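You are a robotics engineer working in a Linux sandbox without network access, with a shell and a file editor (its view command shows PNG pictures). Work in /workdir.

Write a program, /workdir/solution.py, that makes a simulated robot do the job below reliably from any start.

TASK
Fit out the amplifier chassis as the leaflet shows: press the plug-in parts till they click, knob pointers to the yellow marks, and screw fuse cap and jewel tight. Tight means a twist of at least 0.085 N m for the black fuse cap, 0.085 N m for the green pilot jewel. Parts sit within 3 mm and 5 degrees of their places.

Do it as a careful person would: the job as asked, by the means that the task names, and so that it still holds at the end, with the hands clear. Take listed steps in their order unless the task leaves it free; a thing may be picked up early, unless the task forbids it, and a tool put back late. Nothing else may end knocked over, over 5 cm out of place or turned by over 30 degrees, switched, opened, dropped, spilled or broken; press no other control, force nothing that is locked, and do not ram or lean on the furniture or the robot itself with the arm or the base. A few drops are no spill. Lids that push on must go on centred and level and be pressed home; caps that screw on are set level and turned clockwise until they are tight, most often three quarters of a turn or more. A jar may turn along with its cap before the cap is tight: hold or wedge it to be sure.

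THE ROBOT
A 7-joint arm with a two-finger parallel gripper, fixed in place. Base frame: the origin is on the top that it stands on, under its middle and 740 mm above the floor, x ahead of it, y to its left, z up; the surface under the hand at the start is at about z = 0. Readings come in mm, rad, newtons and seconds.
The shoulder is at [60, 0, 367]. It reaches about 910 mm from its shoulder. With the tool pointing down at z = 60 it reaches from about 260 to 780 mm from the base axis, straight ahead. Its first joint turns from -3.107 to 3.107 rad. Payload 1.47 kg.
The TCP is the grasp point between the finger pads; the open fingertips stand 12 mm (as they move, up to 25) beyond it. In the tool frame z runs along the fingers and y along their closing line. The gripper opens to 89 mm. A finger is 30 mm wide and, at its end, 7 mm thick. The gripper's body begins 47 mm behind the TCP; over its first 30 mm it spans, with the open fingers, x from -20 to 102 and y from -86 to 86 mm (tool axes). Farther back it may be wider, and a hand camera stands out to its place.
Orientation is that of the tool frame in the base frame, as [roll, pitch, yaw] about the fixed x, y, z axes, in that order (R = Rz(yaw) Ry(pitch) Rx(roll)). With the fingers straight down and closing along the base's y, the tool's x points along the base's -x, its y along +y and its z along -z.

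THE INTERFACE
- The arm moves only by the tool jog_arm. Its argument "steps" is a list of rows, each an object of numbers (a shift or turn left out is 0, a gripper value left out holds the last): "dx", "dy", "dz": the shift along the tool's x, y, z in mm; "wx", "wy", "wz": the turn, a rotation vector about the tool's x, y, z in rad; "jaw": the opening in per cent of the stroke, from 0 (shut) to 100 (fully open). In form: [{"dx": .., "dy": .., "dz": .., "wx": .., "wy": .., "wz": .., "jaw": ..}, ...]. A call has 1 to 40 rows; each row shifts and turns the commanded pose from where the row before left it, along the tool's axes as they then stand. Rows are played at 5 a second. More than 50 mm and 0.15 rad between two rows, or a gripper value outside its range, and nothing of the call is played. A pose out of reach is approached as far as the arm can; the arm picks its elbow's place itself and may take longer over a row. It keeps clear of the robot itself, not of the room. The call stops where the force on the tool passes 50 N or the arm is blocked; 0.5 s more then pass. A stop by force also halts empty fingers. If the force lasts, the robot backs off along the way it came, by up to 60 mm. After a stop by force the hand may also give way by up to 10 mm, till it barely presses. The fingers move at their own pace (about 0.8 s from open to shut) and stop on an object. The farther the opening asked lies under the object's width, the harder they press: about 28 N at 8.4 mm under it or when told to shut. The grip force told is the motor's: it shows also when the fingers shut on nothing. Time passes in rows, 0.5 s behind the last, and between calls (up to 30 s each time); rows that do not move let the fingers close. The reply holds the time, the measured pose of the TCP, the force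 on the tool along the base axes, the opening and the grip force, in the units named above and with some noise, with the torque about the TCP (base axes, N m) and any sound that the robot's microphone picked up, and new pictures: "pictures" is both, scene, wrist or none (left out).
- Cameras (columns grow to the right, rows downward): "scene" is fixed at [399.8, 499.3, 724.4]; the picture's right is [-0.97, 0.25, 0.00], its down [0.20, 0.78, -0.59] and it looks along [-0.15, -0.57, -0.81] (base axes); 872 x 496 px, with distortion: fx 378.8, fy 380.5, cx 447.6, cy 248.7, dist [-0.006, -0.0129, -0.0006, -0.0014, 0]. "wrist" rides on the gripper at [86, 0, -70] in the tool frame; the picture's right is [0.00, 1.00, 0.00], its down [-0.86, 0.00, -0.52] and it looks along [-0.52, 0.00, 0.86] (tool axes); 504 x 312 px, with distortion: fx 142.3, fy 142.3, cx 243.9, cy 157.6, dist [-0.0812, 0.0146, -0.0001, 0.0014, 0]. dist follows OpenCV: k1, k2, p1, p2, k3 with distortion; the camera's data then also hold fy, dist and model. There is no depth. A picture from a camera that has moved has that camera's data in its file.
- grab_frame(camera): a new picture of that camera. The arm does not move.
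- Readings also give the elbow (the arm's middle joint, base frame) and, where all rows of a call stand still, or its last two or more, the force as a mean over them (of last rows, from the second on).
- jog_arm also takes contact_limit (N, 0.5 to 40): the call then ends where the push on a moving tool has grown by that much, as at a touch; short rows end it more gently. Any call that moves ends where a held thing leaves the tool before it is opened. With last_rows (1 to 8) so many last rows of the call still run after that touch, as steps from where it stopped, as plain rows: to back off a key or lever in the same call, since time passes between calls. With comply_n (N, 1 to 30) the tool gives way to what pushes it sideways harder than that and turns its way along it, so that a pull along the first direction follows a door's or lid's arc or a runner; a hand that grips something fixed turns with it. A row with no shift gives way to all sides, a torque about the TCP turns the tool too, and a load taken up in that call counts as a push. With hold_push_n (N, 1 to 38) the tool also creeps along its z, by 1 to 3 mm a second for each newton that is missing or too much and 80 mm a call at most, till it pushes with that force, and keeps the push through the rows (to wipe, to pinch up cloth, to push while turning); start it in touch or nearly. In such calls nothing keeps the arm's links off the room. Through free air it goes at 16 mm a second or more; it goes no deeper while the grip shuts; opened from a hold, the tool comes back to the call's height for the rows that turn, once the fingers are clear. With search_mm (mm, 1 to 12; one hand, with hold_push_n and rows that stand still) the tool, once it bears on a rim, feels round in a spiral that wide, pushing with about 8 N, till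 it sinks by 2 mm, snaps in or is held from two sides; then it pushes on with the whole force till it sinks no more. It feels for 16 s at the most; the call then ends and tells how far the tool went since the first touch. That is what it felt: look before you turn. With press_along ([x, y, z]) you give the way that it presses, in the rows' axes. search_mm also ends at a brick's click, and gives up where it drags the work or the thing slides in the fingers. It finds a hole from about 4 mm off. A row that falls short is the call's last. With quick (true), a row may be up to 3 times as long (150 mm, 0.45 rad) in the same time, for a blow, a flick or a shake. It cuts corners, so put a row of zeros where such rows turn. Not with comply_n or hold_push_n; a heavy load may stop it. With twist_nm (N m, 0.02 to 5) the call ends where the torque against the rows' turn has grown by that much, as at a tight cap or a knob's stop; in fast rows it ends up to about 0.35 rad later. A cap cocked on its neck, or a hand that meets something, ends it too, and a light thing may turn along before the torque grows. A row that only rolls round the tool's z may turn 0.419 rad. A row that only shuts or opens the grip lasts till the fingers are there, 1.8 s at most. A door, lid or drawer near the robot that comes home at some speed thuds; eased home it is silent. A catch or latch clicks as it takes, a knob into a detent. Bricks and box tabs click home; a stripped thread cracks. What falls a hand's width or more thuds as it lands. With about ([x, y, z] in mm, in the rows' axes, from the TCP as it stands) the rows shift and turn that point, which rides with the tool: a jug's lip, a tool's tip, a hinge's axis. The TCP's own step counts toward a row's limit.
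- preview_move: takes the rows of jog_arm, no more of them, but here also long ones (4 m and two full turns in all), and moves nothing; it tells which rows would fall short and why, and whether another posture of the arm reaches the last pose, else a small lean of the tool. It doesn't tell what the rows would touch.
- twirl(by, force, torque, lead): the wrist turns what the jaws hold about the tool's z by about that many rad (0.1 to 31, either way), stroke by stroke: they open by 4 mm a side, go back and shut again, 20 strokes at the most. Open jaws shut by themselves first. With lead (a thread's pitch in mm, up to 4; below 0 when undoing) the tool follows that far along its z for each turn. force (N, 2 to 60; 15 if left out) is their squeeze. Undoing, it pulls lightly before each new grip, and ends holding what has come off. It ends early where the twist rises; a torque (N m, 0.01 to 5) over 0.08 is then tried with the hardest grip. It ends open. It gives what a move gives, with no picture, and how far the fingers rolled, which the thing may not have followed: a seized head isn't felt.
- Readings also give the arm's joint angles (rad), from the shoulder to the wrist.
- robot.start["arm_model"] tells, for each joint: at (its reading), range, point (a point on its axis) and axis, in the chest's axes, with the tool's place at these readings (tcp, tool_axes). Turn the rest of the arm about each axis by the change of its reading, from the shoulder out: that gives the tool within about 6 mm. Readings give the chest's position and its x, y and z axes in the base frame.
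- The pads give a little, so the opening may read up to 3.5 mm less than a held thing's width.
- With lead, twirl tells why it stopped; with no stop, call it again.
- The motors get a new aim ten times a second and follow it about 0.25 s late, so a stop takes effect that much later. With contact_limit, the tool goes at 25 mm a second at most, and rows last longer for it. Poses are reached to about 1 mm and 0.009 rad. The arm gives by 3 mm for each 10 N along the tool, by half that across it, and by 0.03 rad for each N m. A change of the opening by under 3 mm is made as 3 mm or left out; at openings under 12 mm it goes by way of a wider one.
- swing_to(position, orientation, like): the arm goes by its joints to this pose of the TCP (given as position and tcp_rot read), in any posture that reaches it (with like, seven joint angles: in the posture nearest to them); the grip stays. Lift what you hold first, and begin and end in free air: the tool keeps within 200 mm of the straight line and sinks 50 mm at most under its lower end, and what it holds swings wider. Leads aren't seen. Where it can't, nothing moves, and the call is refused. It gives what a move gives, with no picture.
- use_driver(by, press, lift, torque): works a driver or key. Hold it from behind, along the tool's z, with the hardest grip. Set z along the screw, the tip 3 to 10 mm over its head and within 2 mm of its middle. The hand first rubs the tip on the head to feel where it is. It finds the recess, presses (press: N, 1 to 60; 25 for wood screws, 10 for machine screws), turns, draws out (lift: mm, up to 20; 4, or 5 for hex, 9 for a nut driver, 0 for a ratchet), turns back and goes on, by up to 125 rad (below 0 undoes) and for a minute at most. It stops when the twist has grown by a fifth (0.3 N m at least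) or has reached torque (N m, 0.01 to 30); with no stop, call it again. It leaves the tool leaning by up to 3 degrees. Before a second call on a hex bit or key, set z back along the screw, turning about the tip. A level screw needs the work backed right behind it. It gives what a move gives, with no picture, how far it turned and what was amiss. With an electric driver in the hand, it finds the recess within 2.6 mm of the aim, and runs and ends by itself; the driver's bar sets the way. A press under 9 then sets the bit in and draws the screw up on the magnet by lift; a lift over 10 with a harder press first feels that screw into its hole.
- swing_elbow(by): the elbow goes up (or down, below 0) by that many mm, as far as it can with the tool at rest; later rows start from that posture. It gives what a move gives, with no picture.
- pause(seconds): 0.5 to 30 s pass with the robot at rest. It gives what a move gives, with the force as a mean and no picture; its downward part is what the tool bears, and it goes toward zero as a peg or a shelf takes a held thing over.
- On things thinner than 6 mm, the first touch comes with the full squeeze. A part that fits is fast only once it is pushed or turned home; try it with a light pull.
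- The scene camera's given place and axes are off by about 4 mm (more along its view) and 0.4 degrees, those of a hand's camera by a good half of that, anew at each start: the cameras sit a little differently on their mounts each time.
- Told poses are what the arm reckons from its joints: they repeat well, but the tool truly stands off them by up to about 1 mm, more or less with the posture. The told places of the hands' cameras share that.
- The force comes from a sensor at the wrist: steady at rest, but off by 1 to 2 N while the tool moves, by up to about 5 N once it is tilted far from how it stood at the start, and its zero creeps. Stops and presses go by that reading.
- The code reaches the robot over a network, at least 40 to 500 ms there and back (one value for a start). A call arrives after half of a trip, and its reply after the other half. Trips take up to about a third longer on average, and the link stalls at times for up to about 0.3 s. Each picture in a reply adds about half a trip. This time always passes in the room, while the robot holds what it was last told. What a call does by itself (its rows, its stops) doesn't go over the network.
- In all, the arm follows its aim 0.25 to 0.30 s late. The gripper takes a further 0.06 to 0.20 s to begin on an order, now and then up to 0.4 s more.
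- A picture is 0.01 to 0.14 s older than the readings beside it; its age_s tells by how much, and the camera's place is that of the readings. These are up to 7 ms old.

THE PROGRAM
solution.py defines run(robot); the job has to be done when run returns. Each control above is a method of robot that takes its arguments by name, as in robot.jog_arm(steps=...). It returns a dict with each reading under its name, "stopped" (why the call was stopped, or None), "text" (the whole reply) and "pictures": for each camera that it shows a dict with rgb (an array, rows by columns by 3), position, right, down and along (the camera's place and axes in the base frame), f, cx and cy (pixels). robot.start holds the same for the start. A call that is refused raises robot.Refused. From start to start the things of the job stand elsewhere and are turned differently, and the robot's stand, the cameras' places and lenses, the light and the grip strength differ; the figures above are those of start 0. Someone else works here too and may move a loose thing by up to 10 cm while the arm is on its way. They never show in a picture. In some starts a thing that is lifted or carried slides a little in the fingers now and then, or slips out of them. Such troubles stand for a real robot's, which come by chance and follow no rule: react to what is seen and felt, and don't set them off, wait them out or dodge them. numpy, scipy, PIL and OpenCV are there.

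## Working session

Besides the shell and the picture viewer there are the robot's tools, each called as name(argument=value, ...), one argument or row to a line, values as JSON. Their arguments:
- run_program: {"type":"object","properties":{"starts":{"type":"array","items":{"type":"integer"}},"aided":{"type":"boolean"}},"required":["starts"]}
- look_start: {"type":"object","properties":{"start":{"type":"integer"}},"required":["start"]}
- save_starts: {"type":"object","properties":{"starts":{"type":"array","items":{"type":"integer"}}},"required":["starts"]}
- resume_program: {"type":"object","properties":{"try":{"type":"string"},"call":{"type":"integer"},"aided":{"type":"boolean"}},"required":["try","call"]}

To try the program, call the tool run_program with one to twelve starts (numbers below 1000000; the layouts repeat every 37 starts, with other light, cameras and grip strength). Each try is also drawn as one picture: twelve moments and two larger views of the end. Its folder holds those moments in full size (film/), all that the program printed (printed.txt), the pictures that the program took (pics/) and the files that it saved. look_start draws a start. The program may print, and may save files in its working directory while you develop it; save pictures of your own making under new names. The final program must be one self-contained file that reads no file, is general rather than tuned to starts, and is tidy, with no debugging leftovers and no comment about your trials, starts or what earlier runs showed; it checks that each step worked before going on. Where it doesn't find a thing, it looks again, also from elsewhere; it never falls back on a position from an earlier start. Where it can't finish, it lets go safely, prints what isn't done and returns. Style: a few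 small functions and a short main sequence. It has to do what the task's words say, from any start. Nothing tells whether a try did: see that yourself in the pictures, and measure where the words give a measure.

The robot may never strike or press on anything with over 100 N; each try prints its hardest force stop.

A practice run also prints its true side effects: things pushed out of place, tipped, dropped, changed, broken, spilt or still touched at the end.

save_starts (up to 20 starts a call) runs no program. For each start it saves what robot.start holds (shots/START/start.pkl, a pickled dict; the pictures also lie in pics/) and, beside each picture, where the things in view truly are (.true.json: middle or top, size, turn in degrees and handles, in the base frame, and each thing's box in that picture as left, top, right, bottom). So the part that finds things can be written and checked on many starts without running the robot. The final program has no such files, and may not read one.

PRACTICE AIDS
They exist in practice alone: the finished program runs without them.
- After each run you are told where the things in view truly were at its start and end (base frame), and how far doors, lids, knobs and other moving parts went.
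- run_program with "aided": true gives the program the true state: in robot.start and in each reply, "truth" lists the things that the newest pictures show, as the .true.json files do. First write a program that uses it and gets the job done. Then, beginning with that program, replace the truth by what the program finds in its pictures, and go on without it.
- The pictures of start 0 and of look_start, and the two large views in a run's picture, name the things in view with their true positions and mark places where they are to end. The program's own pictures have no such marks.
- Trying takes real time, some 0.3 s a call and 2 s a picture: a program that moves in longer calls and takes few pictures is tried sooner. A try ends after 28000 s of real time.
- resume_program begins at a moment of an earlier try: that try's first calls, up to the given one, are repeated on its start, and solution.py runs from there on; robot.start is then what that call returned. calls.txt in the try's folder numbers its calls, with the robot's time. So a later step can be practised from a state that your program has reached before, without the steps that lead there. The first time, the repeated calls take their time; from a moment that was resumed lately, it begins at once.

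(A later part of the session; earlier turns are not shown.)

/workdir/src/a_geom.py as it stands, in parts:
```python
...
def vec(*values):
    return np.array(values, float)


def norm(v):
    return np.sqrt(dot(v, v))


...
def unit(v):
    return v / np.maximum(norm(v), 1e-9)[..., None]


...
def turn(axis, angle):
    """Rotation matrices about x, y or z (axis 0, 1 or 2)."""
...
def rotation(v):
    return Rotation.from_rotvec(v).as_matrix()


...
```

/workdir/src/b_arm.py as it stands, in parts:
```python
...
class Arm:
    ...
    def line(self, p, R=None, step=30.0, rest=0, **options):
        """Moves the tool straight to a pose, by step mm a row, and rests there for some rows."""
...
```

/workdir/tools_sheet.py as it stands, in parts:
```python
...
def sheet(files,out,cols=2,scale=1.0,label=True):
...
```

```bash
cd /workdir; cat src/b_arm.py; cat exp1.py; cat cam0.py; cat tools_sheet.py
```

```text
# ---------------------------------------------------------------- the robot's shape and motion

SHOULDER = vec(60, 0, 367)
UPPER_ARM, FOREARM, WRIST = vec(52.5, 0, 293), vec(-77.5, 0, 342.5), vec(-76, 0, 247)
STAND = [Box((5, 40, 85), (135, 170, 15)), Cylinder(vec(0, 0, 0), UP, 70, 110),
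         Cylinder(vec(60, 0, 100), UP, 12, 64), Cylinder(vec(60, 0, 100), UP, 190, 48)]
POLE = Cylinder(vec(-100, 170, 100), UP, 900, 35)
FULL_OPENING = 88.9
PAD_WIDTH, PAD_LENGTH = 30.0, 37.0


def fingertip(opening):
    """How far the fingertips stand beyond the TCP."""
    return np.sqrt(55.0 ** 2 - (opening / 2 - 9) ** 2) - 30


def hand_balls(opening):
    """The gripper and its camera as balls in the tool frame."""
    y, z = opening / 2, fingertip(opening)
    finger = [grid(np.linspace(-12.5, 12.5, 5), [y + 3.5], z - 3.5 - vec(0, 6, 13, 21, 29, 37), [3.5]),
              grid([-4, 4], [y + 9.5], [z - 12], [4.5]), grid([-3, 3], [y + 12], [z - 21], [6]),
              grid([0], [y + 13], [z - 31], [9]), grid([-8, 8], [y + 11], [z - 47], [8]),
              grid([0], [y + 19], [z - 44], [9]), grid([0], [y + 26], [z - 59], [9]),
              grid([0], [0.75 * y + 46], [-40 - 0.72 * y], [11])]
    body = [grid([-10, 5, 19], np.linspace(-41, 41, 5), [-61], [13]),
            grid([-7, 13], [-31, 0, 31], [-84, -110], [23]), grid([0], [-12, 12], [-135, -160], [40]),
            grid([-46], [-12, 12], [-97, -113], [16]), grid([93], [0], [-85], [20]),
            grid([66], [0], [-104], [12]), grid([0], [0], [-200, -240], [48])]
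    finger = np.concatenate(finger)
    return np.concatenate([finger, finger * (1, -1, 1, 1)] + body)


def forward(q):
    """The tool's pose, and the arm's links as balls, at joint angles q."""
    R3 = turn(2, q[..., 0]) @ turn(1, q[..., 1]) @ turn(2, q[..., 2])
    R4 = R3 @ turn(1, q[..., 3])
    R6 = R4 @ turn(2, q[..., 4]) @ turn(1, q[..., 5])
    elbow = SHOULDER + R3 @ UPPER_ARM
    wrist = elbow + R4 @ FOREARM
    links = [carried(grid([0], [0], [-100], [62]), elbow, R3), carried(grid([0], [-45, 45], [0], [58]), elbow, R3),
             carried(grid([0], [0], [-260, -180, -100], [52]), wrist, R4),
             carried(grid([0], [-40, 40], [0], [50]), wrist, R6)]
    return wrist + R6 @ WRIST, R6 @ turn(2, q[..., 6] + np.pi), np.concatenate(links, -2)


def postures(p, R, limits, q7=np.linspace(-2.95, 2.95, 60)):
    """All joint angles that give this tool pose, over a range of angles of the last joint."""
    R6 = R @ turn(2, -q7 - np.pi)
    span = p - R6 @ WRIST - SHOULDER
    d, l1, l2 = norm(span), norm(UPPER_ARM), norm(FOREARM)
    sx, sz = dot(span, R6[..., 0]), dot(span, R6[..., 2])
    with np.errstate(invalid="ignore"):
        q4 = np.arccos((d * d - l1 * l1 - l2 * l2) / (2 * l1 * l2))
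        q4 += np.arctan2(UPPER_ARM[0], UPPER_ARM[2]) - np.arctan2(FOREARM[0], FOREARM[2])
        span4 = FOREARM + turn(1, -q4) @ UPPER_ARM
        spread = np.arccos(span4[:, 2] / np.hypot(sx, sz))
    found = []
    for side in (1, -1):
        q6 = wrap(-np.arctan2(sx, sz) - side * spread)
        R5 = R6 @ turn(1, -q6)
        q5 = wrap(np.arctan2(0, span4[:, 0]) - np.arctan2(dot(span, R5[..., 1]), dot(span, R5[..., 0])))
        R3 = R5 @ turn(2, -q5) @ turn(1, -q4)
        q1, q3 = np.arctan2(R3[:, 1, 2], R3[:, 0, 2]), np.arctan2(R3[:, 2, 1], -R3[:, 2, 0])
        q2 = np.arccos(np.clip(R3[:, 2, 2], -1, 1))
        found += [np.stack([q1, q2, q3, q4, q5, q6, q7], 1),
                  np.stack([wrap(q1 + np.pi), -q2, wrap(q3 + np.pi), q4, q5, q6, q7], 1)]
    q = np.concatenate(found)
    return q[((q > limits[0] + 0.06) & (q < limits[1] - 0.06)).all(1)]


def jacobian(q):
    """How the tool's place (in units of 300 mm) and turn follow from the joints."""
    p, R, _ = forward(np.concatenate([q[..., None, :], q[..., None, :] + 1e-4 * np.eye(7)], -2))
    W = R[..., 1:, :, :] @ np.swapaxes(R[..., :1, :, :], -1, -2)
    spin = np.stack([W[..., 2, 1], W[..., 0, 2], W[..., 1, 0]], -1)
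    return np.swapaxes(np.concatenate([(p[..., 1:, :] - p[..., :1, :]) / 300, spin], -1), -1, -2) / 1e-4


class Trouble(Exception):
    """A step did not go as planned."""


class Arm:
    def __init__(self, robot):
        self.robot = robot
        self.limits = np.array(robot.start["arm_model"]["range"]).T
        self.load = np.zeros((0, 4))
        self.note(robot.start)

    def note(self, reply):
        self.reply, self.q = reply, vec(*reply["joint angles"])
        self.p, self.R = vec(*reply["position"]), Rotation.from_euler("xyz", reply["tcp_rot"]).as_matrix()
        self.opening, self.force = reply["opening"], vec(*reply["contact_force"])
        return reply

    def jog(self, rows, **options):
        return self.note(self.robot.jog_arm(steps=rows, **options))

    def line(self, p, R=None, step=30.0, rest=0, **options):
        """Moves the tool straight to a pose, by step mm a row, and rests there for some rows."""
        R = self.R if R is None else R
        spin = rotvec(self.R.T @ R)
        n = int(np.clip(np.ceil(max(norm(p - self.p) / step, norm(spin) / 0.12)), 1, 40 - rest))
        shifts = [(p - self.p) / n @ self.R @ rotation(spin * i / n) for i in range(n)]
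        rows = [dict(zip(("dx", "dy", "dz", "wx", "wy", "wz"), map(float, [*s, *spin / n]))) for s in shifts]
        return self.jog(rows + [{}] * rest, **options)

    def jaws(self, opening):
        return self.jog([{"jaw": float(np.clip(100 * opening / FULL_OPENING, 0, 100))}])

    def body_clearance(self, q, solids, opening):
        """Gaps of the hand with its load, and of the links, to the solids and to the robot itself."""
        p, R, links = forward(q)
        hand = carried(np.concatenate([hand_balls(opening)[::2], hand_balls(opening)[-40:], self.load]), p, R)
        to_shoulder = (norm(hand[..., :3] - SHOULDER) - hand[..., 3] - 85).min(-1)
        to_forearm = (norm(hand[..., -40:, None, :3] - links[..., None, :5, :3])
                      - hand[..., -40:, None, 3] - links[..., None, :5, 3]).min((-1, -2))
        own = np.minimum(np.minimum(to_shoulder, to_forearm), clearance(hand, STAND + [POLE]))
        return clearance(hand, solids), np.minimum(clearance(links, solids + STAND + [POLE]), own + 15)

    def posture_for(self, poses, solids, opening):
        """Joint angles at the first pose from which the arm can run through the others, and their cost."""
        path = [postures(*poses[0], self.limits)]
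        if not len(path[0]):
            return None, np.inf
        cost = 0.12 * np.abs(path[0] - self.q).sum(1)
        for p, R in poses[1:]:
            nearby = postures(p, R, self.limits)
            if not len(nearby):
                return None, np.inf
            jump = norm(path[-1][:, None] - nearby)
            path.append(nearby[jump.argmin(1)])
            cost += jump.min(1) ** 2 + 10 * (jump.min(1) > 1.0)
        path = np.array(path)
        margin = np.minimum(path - self.limits[0], self.limits[1] - path).min((0, 2))
        weakest = np.linalg.svd(jacobian(path), compute_uv=False)[..., -1].min(0)
        gap = self.body_clearance(path, solids, opening)[1].min(0)
        elbow = forward(path)[2][..., 1:3, 2].mean((0, 2))
        cost += 4 * np.maximum(0.4 - margin, 0) + 20 * np.maximum(0.15 - weakest, 0) + (660 - elbow) / 200
        cost += (40 - gap) / 30 + 10 * (gap < 15)
        return (path[0, cost.argmin()], cost.min()) if cost.min() < 10 else (None, np.inf)

    def route(self, goal, solids):
        """Joint waypoints to the goal along which nothing is touched, or None."""
        ends = self.body_clearance(np.array([self.q, goal]), solids, self.opening)
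        t = np.linspace(0, 1, 13)[:, None]

        def free(a, b):
            q = a[..., None, :] + t * (b - a)[..., None, :]
            hand, links = self.body_clearance(q, solids, self.opening)
            away = np.minimum(norm(q - self.q), norm(q - goal))
            need = np.minimum(25, min(ends[0].min(), 10) - 1 + 40 * away)
            p = forward(q)[0]
            stray = norm(p - p[..., :1, :] - t * (p[..., -1:, :] - p[..., :1, :])).max(-1)
            sink = np.minimum(p[..., 0, 2], p[..., -1, 2]) - p[..., 2].min(-1)
            return ((hand > need) & (links > min(ends[1].min() - 1, 25))).all(-1) & (stray < 170) & (sink < 40)

        if free(self.q, goal):
            return [goal]
        rng = np.random.default_rng(0)
        for spread in np.repeat([0.12, 0.25, 0.45, 0.7], 2):
            for share in (vec(0.5), vec(0.2, 0.8), vec(0.05, 0.5, 0.95)):
                bend = spread * (rng.normal(size=(40, 1, 7)) + 0.4 * rng.normal(size=(40, len(share), 7)))
                vias = np.clip(self.q + share[:, None] * (goal - self.q) + bend, *(self.limits + [[0.1], [-0.1]]))
                ways = np.concatenate([np.tile(self.q, (40, 1, 1)), vias, np.tile(goal, (40, 1, 1))], 1)
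                for i in range(len(share) + 1):
                    ways = ways[free(ways[:, i], ways[:, i + 1])] if len(ways) else ways
                if len(ways):
                    return list(min(ways, key=lambda way: norm(np.diff(way, axis=0)).sum())[1:])
        return None

    def swing(self, goal, solids):
        """Goes by the joints to the posture goal."""
        way = self.route(goal, solids)
        if way is None:
            raise Trouble("no free way for the arm")
        for q in way:
            p, R, _ = forward(q)
            try:
                self.note(self.robot.swing_to(position=p.tolist(), like=q.tolist(),
                                              orientation=Rotation.from_matrix(R).as_euler("xyz").tolist()))
            except self.robot.Refused as refusal:
                raise Trouble(f"the arm refused: {refusal}") from None
            if self.reply["stopped"]:
                raise Trouble(f"the arm stopped: {self.reply['stopped']}")

import pickle,time,json
CAM_P=vec(86,0,-70)
def look_poses(C,T,off=np.radians(16)):
    d=unit(T-C); out=[]
    for a in np.arange(12)*np.pi/6:
        F=frame(d,heading(a)); R=F@turn(1,off)
        out.append((C-R@CAM_P,R))
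    return out
def run(robot):
    arm=Arm(robot); log=[('start',robot.start)]
    ch=[t for t in robot.start['truth'] if t['name']=='amplifier chassis'][0]
    o=vec(*ch['centre'])*(1,1,0); Rc=turn(2,np.radians(ch['yaw']))
    W=lambda x,y,z:o+Rc@vec(x,y,z)
    solids=[Box(W(0,0,55),(560,250,55),Rc),Box(W(0,330,140),(240,160,140),Rc)]
    def look(C,T,name,pick=None):
        c=[]
        for p,R in look_poses(C,T):
            if pick is not None and (R[:,0]@pick)<.75: continue
            if clearance(carried(hand_balls(89),p,R),solids)<5: continue
            q,cost=arm.posture_for([(p,R)],solids,89)
            if q is not None: c.append((cost,len(c),q))
        for cost,_,q in sorted(c)[:3]:
            try:
                t=time.process_time(); arm.swing(q,solids)
            except Trouble as e: print(name,e); continue
            log.append((name,robot.grab_frame(camera='wrist'))); return
        print(name,'no view',len(c))
    look(W(0,-20,420),W(0,0,50),'top',None)
    for s in (-1,1):
        for k,(x,y) in enumerate(((260,-70),(420,-70),(410,120),(260,120))):
            look(W(s*x,y,270),W(s*(340+(x-340)*.7),20+(y-20)*.7,20),f'side{s}_{k}')
        if s<0:
            for k,(x,y,d) in enumerate(((-110,0,(0,1,0)),(-70,0,(0,-1,0)),(40,0,(1,0,0)),(90,0,(0,1,0)))):
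                look(W(x,y,235),W(x*.9,y,50),f'chassis{k}',Rc@vec(*d))
    pickle.dump(log,open('log.pkl','wb'))
class View:
    def __init__(s,pic):
        s.rgb=pic['rgb']; s.c=np.array(pic['position'],float)
        s.R=Rot.from_matrix(np.array([pic['right'],pic['down'],pic['along']]).T).as_matrix()
        s.f=A(pic['f'],pic.get('fy',pic['f'])); s.pp=A(pic['cx'],pic['cy']); s.k=np.array(pic['dist'],float)
    def project(s,P):
        Q=(np.asarray(P,float)-s.c)@s.R
        z=np.maximum(Q[...,2],1e-3); x=Q[...,0]/z; y=Q[...,1]/z; r2=x*x+y*y; k1,k2,p1,p2,k3=s.k
        r2=np.minimum(r2,6 if s.f[0]<200 else 2.5)
        g=1+r2*(k1+r2*(k2+r2*k3))
        return np.stack([x*g+2*p1*x*y+p2*(r2+2*x*x),y*g+p1*(r2+2*y*y)+2*p2*x*y],-1)*s.f+s.pp
    def rays(s,uv):
        uv=np.asarray(uv,float)
        K=np.array([[s.f[0],0,s.pp[0]],[0,s.f[1],s.pp[1]],[0,0,1]])
        n=cv2.undistortPointsIter(uv.reshape(-1,1,2),K,s.k,None,None,(cv2.TERM_CRITERIA_COUNT,30,0)).reshape(uv.shape)
        d=np.concatenate([n,np.ones(uv.shape[:-1]+(1,))],-1)@s.R.T
        return d/np.linalg.norm(d,axis=-1,keepdims=True)
    def on_plane(s,uv,z):
        d=s.rays(uv); return s.c+d*((z-s.c[2])/d[...,2])[...,None]
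    def sample(s,P,img=None,interp=cv2.INTER_CUBIC):
        uv=s.project(P).astype(np.float32)
        return cv2.remap(s.rgb if img is None else img,uv[...,0],uv[...,1],interp)
def plane_grid(o,ex,ey,xs,ys):
    return np.asarray(o,float)+xs[None,:,None]*np.asarray(ex,float)+ys[:,None,None]*np.asarray(ey,float)
import sys,cv2,numpy as np
def sheet(files,out,cols=2,scale=1.0,label=True):
    ims=[cv2.imread(f) if isinstance(f,str) else f for f in files]
    ims=[cv2.resize(i,None,fx=scale,fy=scale,interpolation=cv2.INTER_CUBIC if scale>1 else cv2.INTER_AREA) for i in ims]
    h=max(i.shape[0] for i in ims);w=max(i.shape[1] for i in ims)
    rows=(len(ims)+cols-1)//cols
    S=np.zeros((rows*h,cols*w,3),np.uint8)
    for k,i in enumerate(ims):
        r,c=divmod(k,cols);S[r*h:r*h+i.shape[0],c*w:c*w+i.shape[1]]=i
        if label and isinstance(files[k],str): cv2.putText(S,files[k][-32:],(c*w+3,r*h+14),0,0.45,(0,255,255),1)
    cv2.imwrite(out,S)
if __name__=='__main__':
    sheet(sys.argv[4:],sys.argv[1],int(sys.argv[2]),float(sys.argv[3]))
```

View /workdir/start0/pics/000_scene.png

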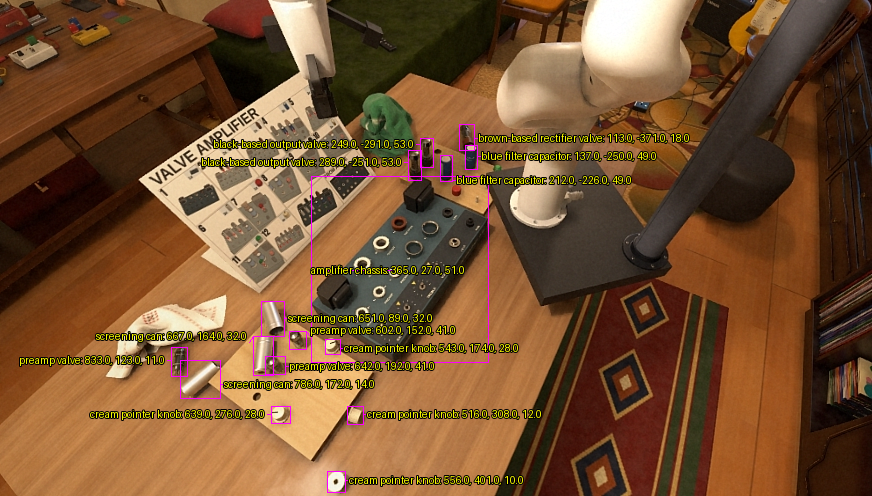

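```bash
cd /workdir; ls v | head -80; ls runs/011_start0 runs/011_start0/pics | head -60; cat tools_dump.py; python3 - <<'E'
import pickle
l=pickle.load(open('runs/011_start0/log.pkl','rb'))
for n,r in l: print(n, list(r.keys()) if n in('start','top') else '')
for t in l[0][1]['truth']: print(t)
E
```

```text
a.png
b.png
runs/011_start0:
calls.txt
film
film.png
log.pkl
pics
printed.txt
solution.py

runs/011_start0/pics:
000_scene.json
000_scene.png
000_wrist.json
000_wrist.png
002_wrist.json
002_wrist.png
004_wrist.json
004_wrist.png
007_wrist.json
007_wrist.png
009_wrist.json
009_wrist.png
012_wrist.json
012_wrist.png
014_wrist.json
014_wrist.png
018_wrist.json
018_wrist.png
024_wrist.json
024_wrist.png
028_wrist.json
028_wrist.png
030_wrist.json
030_wrist.png
033_wrist.json
033_wrist.png
035_wrist.json
035_wrist.png
038_wrist.json
038_wrist.png
import json,sys,numpy as np
for s in map(int,sys.argv[1:]):
    th={}
    for c in ('scene','wrist'):
        for t in json.load(open(f'shots/{s}/pics/000_{c}.true.json'))['things']:
            th[(t['name'],tuple(t['centre']))]=t
    ch=[t for t in th.values() if t['name']=='amplifier chassis'][0]
    a=np.radians(ch['yaw']);R=np.array([[np.cos(a),np.sin(a)],[-np.sin(a),np.cos(a)]])
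    print('== start',s,ch['centre'],ch['yaw'],ch['size'], json.load(open(f'shots/{s}/pics/000_scene.json'))['position'])
    for k in sorted(th):
        t=th[k]
        if t is ch: continue
        l=R@(np.array(t['centre'][:2])-ch['centre'][:2])
        print('  ',t['name'][:22].ljust(22),t['centre'],'loc',l.round(),'yaw',(t['yaw']-ch['yaw']+180)%360-180,'tilt',t['tilt'],t['size'],{k:v for k,v in t.items() if k not in('name','centre','size','yaw','tilt','foot_top_z','box')} or '')
start ['stopped', 'text', 'clock', 'position', 'tcp_rot', 'contact_force', 'ft_torque', 'opening', 'grasp_force', 'joint angles', 'elbow', 'chest position', 'chest axes', 'truth', 'pictures', 'arm_model']
top ['stopped', 'text', 'taken', 'truth', 'pictures']
side-1_0 
side-1_1 
side-1_2 
side-1_3 
chassis0 
chassis1 
chassis2 
chassis3 
side1_0 
side1_1 
side1_2 
side1_3 
{'name': 'amplifier chassis', 'centre': [365.0, 27.0, 51.0], 'size': [380.0, 200.0, 102.0], 'yaw': -136.0, 'tilt': 0, 'foot_top_z': [0.0, 102.0]}
{'name': 'blue filter capacitor', 'centre': [212.0, -226.0, 49.0], 'size': [30.0, 30.0, 62.0], 'yaw': -74.0, 'tilt': 0, 'foot_top_z': [18.0, 80.0]}
{'name': 'blue filter capacitor', 'centre': [137.0, -250.0, 49.0], 'size': [30.0, 30.0, 62.0], 'yaw': 139.0, 'tilt': 0, 'foot_top_z': [18.0, 80.0]}
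{'name': 'black-based output valve', 'centre': [289.0, -251.0, 53.0], 'size': [32.0, 32.0, 93.0], 'yaw': -135.0, 'tilt': 0, 'foot_top_z': [6.0, 99.0]}
{'name': 'black-based output valve', 'centre': [249.0, -291.0, 53.0], 'size': [32.0, 32.0, 93.0], 'yaw': -135.0, 'tilt': 0, 'foot_top_z': [6.0, 99.0]}
{'name': 'brown-based rectifier valve', 'centre': [113.0, -371.0, 18.0], 'size': [38.0, 38.0, 99.0], 'yaw': 167.0, 'tilt': 86, 'foot_top_z': [-11.0, 47.0]}
{'name': 'preamp valve', 'centre': [833.0, 123.0, 11.0], 'size': [21.0, 21.0, 59.0], 'yaw': -180.0, 'tilt': 90, 'foot_top_z': [-4.0, 25.0]}
{'name': 'screening can', 'centre': [786.0, 172.0, 14.0], 'size': [29.0, 29.0, 64.0], 'yaw': -55.0, 'tilt': 90, 'foot_top_z': [-6.0, 35.0]}
{'name': 'preamp valve', 'centre': [642.0, 192.0, 41.0], 'size': [21.0, 21.0, 59.0], 'yaw': -135.0, 'tilt': 0, 'foot_top_z': [11.0, 70.0]}
{'name': 'screening can', 'centre': [667.0, 164.0, 32.0], 'size': [29.0, 29.0, 64.0], 'yaw': 175.0, 'tilt': 90, 'foot_top_z': [13.0, 52.0]}
{'name': 'preamp valve', 'centre': [602.0, 152.0, 41.0], 'size': [21.0, 21.0, 59.0], 'yaw': -135.0, 'tilt': 0, 'foot_top_z': [11.0, 70.0]}
{'name': 'screening can', 'centre': [651.0, 89.0, 32.0], 'size': [29.0, 29.0, 64.0], 'yaw': -162.0, 'tilt': 91, 'foot_top_z': [14.0, 50.0]}
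{'name': 'cream pointer knob', 'centre': [639.0, 276.0, 28.0], 'size': [28.0, 28.0, 19.0], 'yaw': -100.0, 'tilt': 0, 'foot_top_z': [18.0, 37.0]}
{'name': 'cream pointer knob', 'centre': [543.0, 174.0, 28.0], 'size': [28.0, 28.0, 19.0], 'yaw': 95.0, 'tilt': 0, 'foot_top_z': [18.0, 37.0]}
{'name': 'cream pointer knob', 'centre': [556.0, 401.0, 10.0], 'size': [28.0, 28.0, 19.0], 'yaw': -133.0, 'tilt': 180, 'foot_top_z': [0.0, 19.0]}
{'name': 'cream pointer knob', 'centre': [516.0, 308.0, 12.0], 'size': [28.0, 28.0, 19.0], 'yaw': 41.0, 'tilt': 99, 'foot_top_z': [-8.0, 31.0]}
```

```bash
cd /workdir; python3 - <<'E'
import pickle,cv2
from tools_sheet import sheet
l=pickle.load(open('runs/011_start0/log.pkl','rb'))
ims=[r['pictures']['wrist']['rgb'][...,::-1].copy() for n,r in l[1:]]
sheet(ims[:12],'v/a.png',3,1.2)
E
```

```text
(no output)
```

View /workdir/v/a.png

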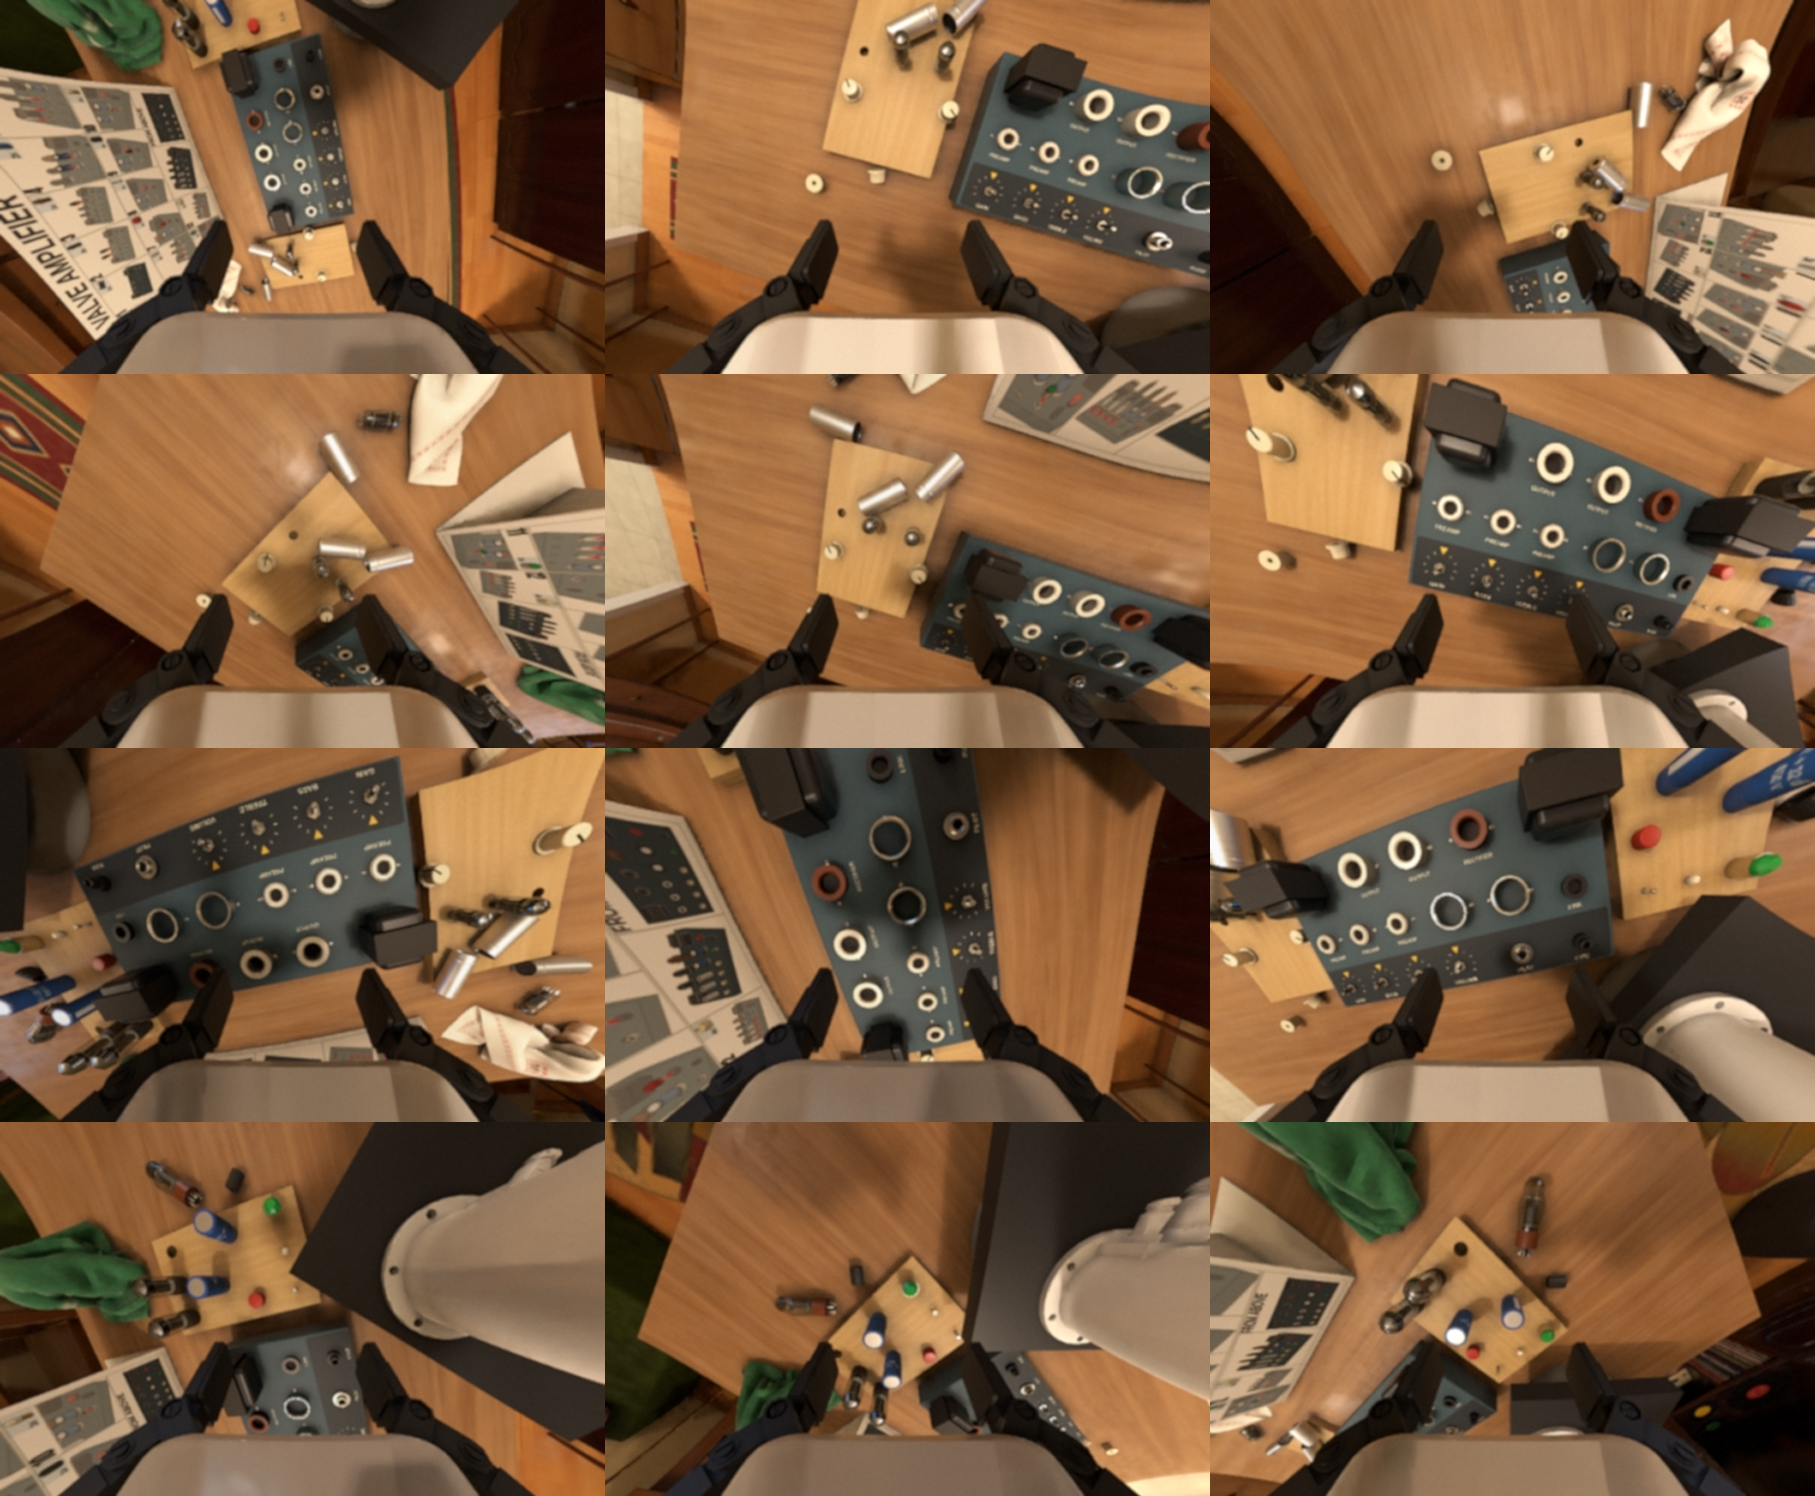

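```bash
cd /workdir; python3 - <<'E'
import pickle,cv2
from tools_sheet import sheet
l=pickle.load(open('runs/008_start6/log.pkl','rb'))
print([ (n if isinstance(n,str) else type(n)) for n,*_ in l] if isinstance(l[0],tuple) else len(l))
rs=[x[1] if isinstance(x,tuple) else x for x in l]
ims=[r['pictures']['wrist']['rgb'][:250,60:440,::-1].copy() for r in rs[:9]]
sheet([ims[i] for i in (1,3,5,7)],'v/a.png',2,2.4)
E
```

```text
['x', 'x', 'x', 'x', 'x', 'x', 'x', 'x', 'x', 'x', 'x', 'x', 'x']
```

View /workdir/v/a.png

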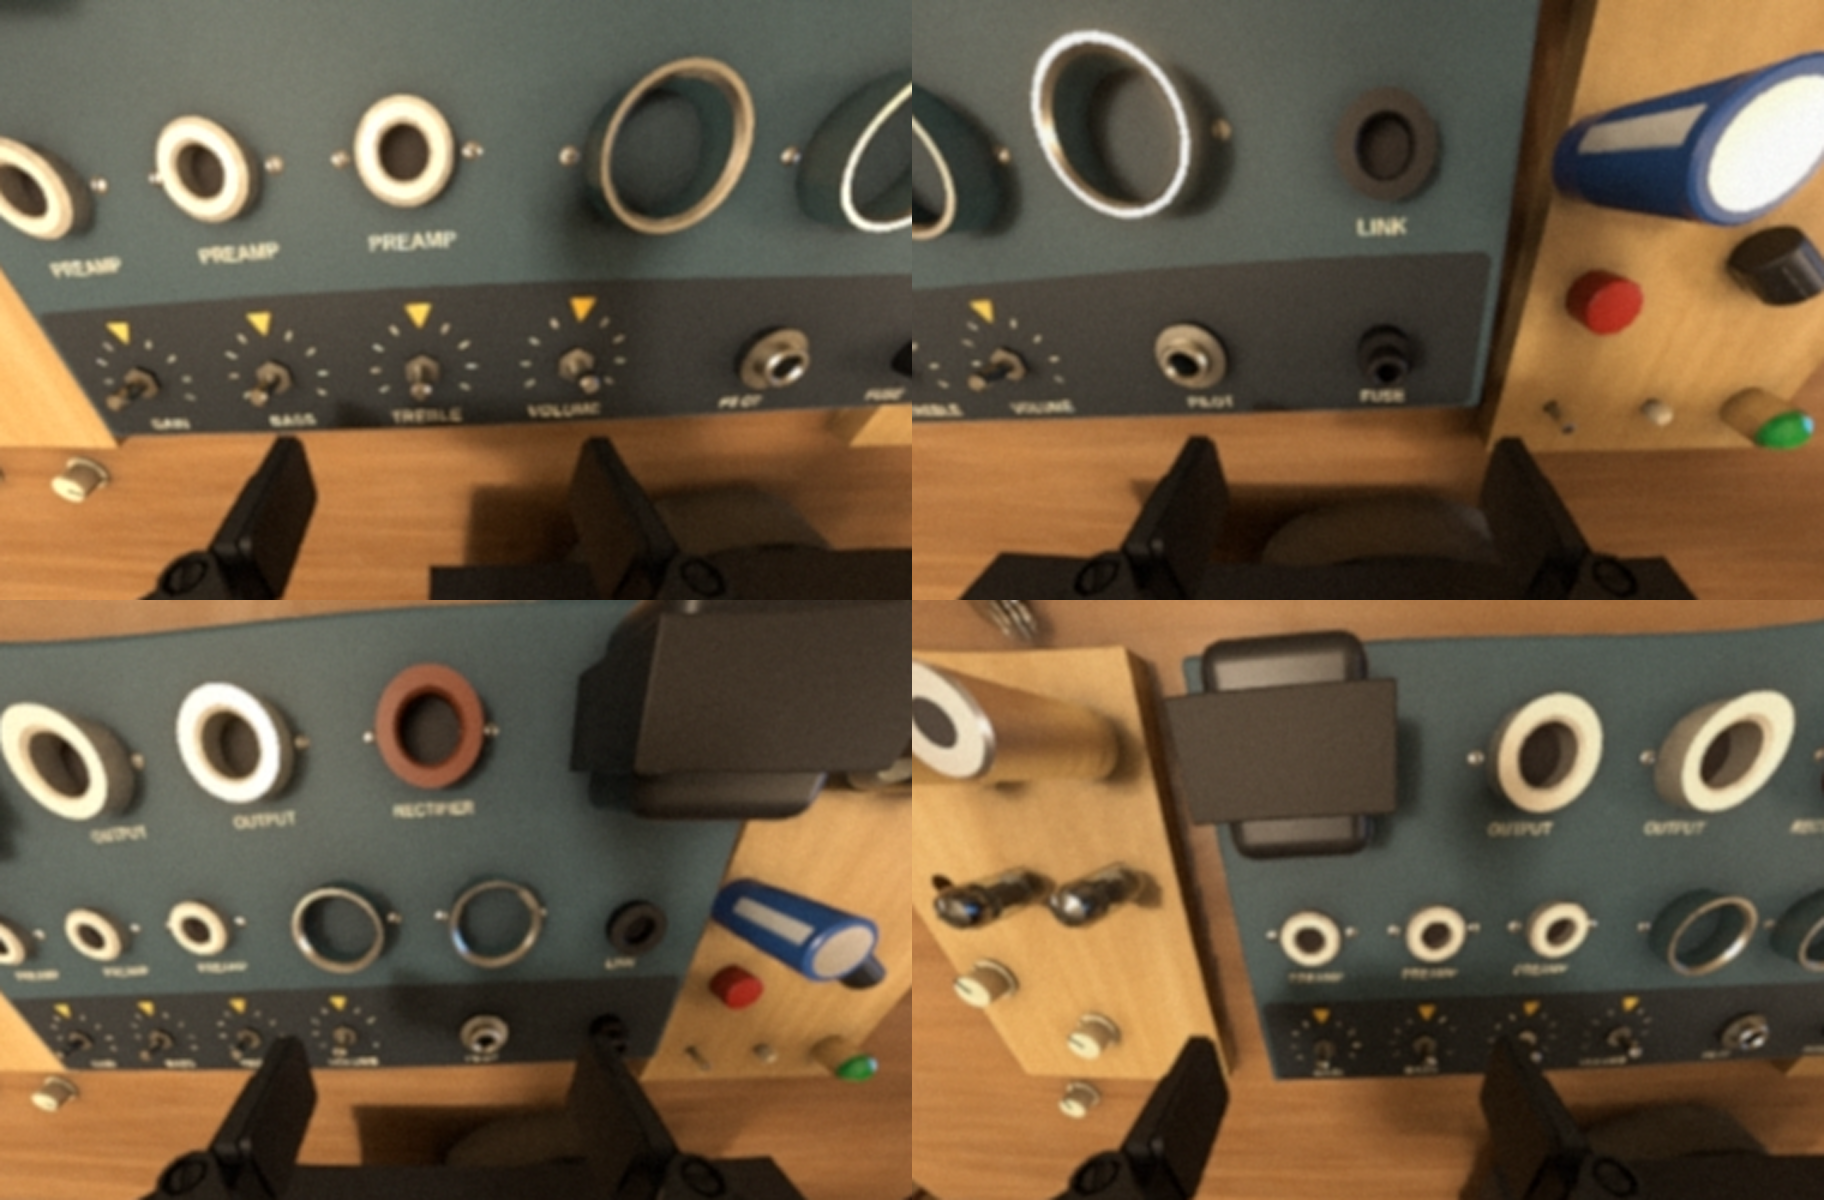

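```bash
cd /workdir; cat > src/c_view.py <<'E'

# ---------------------------------------------------------------- pictures


class View:
    """A picture with its camera. mount corrects the camera's given place and axes."""

    def __init__(self, picture, mount=np.zeros(6)):
        self.rgb, self.mount = picture["rgb"].astype(np.float32), mount
        self.told_p = vec(*picture["position"])
        self.told_R = Rotation.from_matrix(vec(picture["right"], picture["down"], picture["along"]).T).as_matrix()
        self.f, self.middle = vec(picture["f"], picture.get("fy", picture["f"])), vec(picture["cx"], picture["cy"])
        self.dist, self.size = vec(*picture["dist"]), vec(*self.rgb.shape[1::-1])
        self.remount(mount)

    def remount(self, mount):
        self.mount, self.p, self.R = mount, self.told_p + self.told_R @ mount[:3], self.told_R @ rotation(mount[3:])

    def project(self, points):
        """Columns and rows of points; points outside the field of view land outside the picture."""
        local = (points - self.p) @ self.R
        x, y = (local[..., i] / np.maximum(local[..., 2], 1e-3) for i in (0, 1))
        k1, k2, p1, p2, k3 = self.dist
        r2 = np.minimum(x * x + y * y, 1.3 * norm(self.size / 2 / self.f) ** 2)
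        gain = 1 + r2 * (k1 + r2 * (k2 + r2 * k3)) + 2 * (p1 * np.clip(y, -3, 3) + p2 * np.clip(x, -3, 3))
        return np.stack([x * gain + p2 * r2, y * gain + p1 * r2], -1) * self.f + self.middle

    def rays(self, pixels):
        K = vec((self.f[0], 0, self.middle[0]), (0, self.f[1], self.middle[1]), (0, 0, 1))
        flat = cv2.undistortPointsIter(np.reshape(pixels, (-1, 1, 2)).astype(float), K, self.dist, None, None,
                                       (cv2.TERM_CRITERIA_COUNT, 30, 0)).reshape(np.shape(pixels))
        return unit(np.concatenate([flat, np.ones_like(flat[..., :1])], -1)) @ self.R.T

    def on_level(self, pixels, z):
        rays = self.rays(pixels)
        return self.p + rays * ((z - self.p[2]) / np.minimum(rays[..., 2], -0.05))[..., None]

    def pick(self, image, pixels):
        """Values of an image of this picture's size at the pixels, zero outside it."""
        flat = np.clip(pixels, -9, 9999).astype(np.float32).reshape(-1, 2)
        rows = np.concatenate([flat, np.zeros((-len(flat) % 256, 2), np.float32)]).reshape(-1, 256, 2)
        values = cv2.remap(image, rows, None, cv2.INTER_LINEAR)
        return values.reshape((-1,) + image.shape[2:])[:len(flat)].reshape(pixels.shape[:-1] + image.shape[2:])
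E
cat > dev.py <<'E'
import pickle,sys,json,time,glob
for f in ('a_geom','b_arm','c_view'): exec(open(f'/workdir/src/{f}.py').read())
from tools_sheet import sheet
np.set_printoptions(precision=2,suppress=True,linewidth=170)
def truth_of(log):
    th={}
    for n,r in log:
        for t in r.get('truth',[]): th[(t['name'],tuple(t['centre']))]=t
    return list(th.values())
E
cat > m2.py <<'E'
from dev import *
# average ortho of the deck from several close views to read off label positions
l=pickle.load(open('runs/008_start6/log.pkl','rb'))
T=[t for t in truth_of(l) if 'chassis' in t['name']][0]; print(T)
o=vec(*T['centre'])*(1,1,0); Rc=turn(2,np.radians(T['yaw']))
xs=np.arange(-200,200,.25); ys=np.arange(110,-110,-.25)
P=o+np.stack(np.broadcast_arrays(xs[None],ys[:,None],50.),-1)@Rc.T
S=[];W=[]
for n,r in l[:9]:
    v=View(r['pictures']['wrist']); uv=v.project(P)
    ok=(uv[...,0]>2)&(uv[...,0]<500)&(uv[...,1]>2)&(uv[...,1]<180)
    w=ok/norm(P-v.p)**8
    S.append(v.pick(v.rgb,uv)*w[...,None]);W.append(w)
im=(sum(S)/(sum(W)[...,None]+1e-40)).clip(0,255).astype(np.uint8)[...,::-1].copy()
for x in range(-200,200,20): cv2.putText(im,str(x),(int((x+200)*4),12),0,.4,(0,255,255)); cv2.line(im,(int((x+200)*4),0),(int((x+200)*4),25),(0,255,255))
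for y in range(-100,110,20): cv2.putText(im,str(y),(0,int((110-y)*4)),0,.4,(0,255,255)); cv2.line(im,(0,int((110-y)*4)),(25,int((110-y)*4)),(0,255,255))
cv2.imwrite('v/a.png',im)
E
python3 m2.py
```

```text
{'name': 'amplifier chassis', 'centre': [312.0, 175.0, 51.0], 'size': [380.0, 200.0, 102.0], 'yaw': -87.0, 'tilt': 0, 'foot_top_z': [0.0, 102.0]}
```

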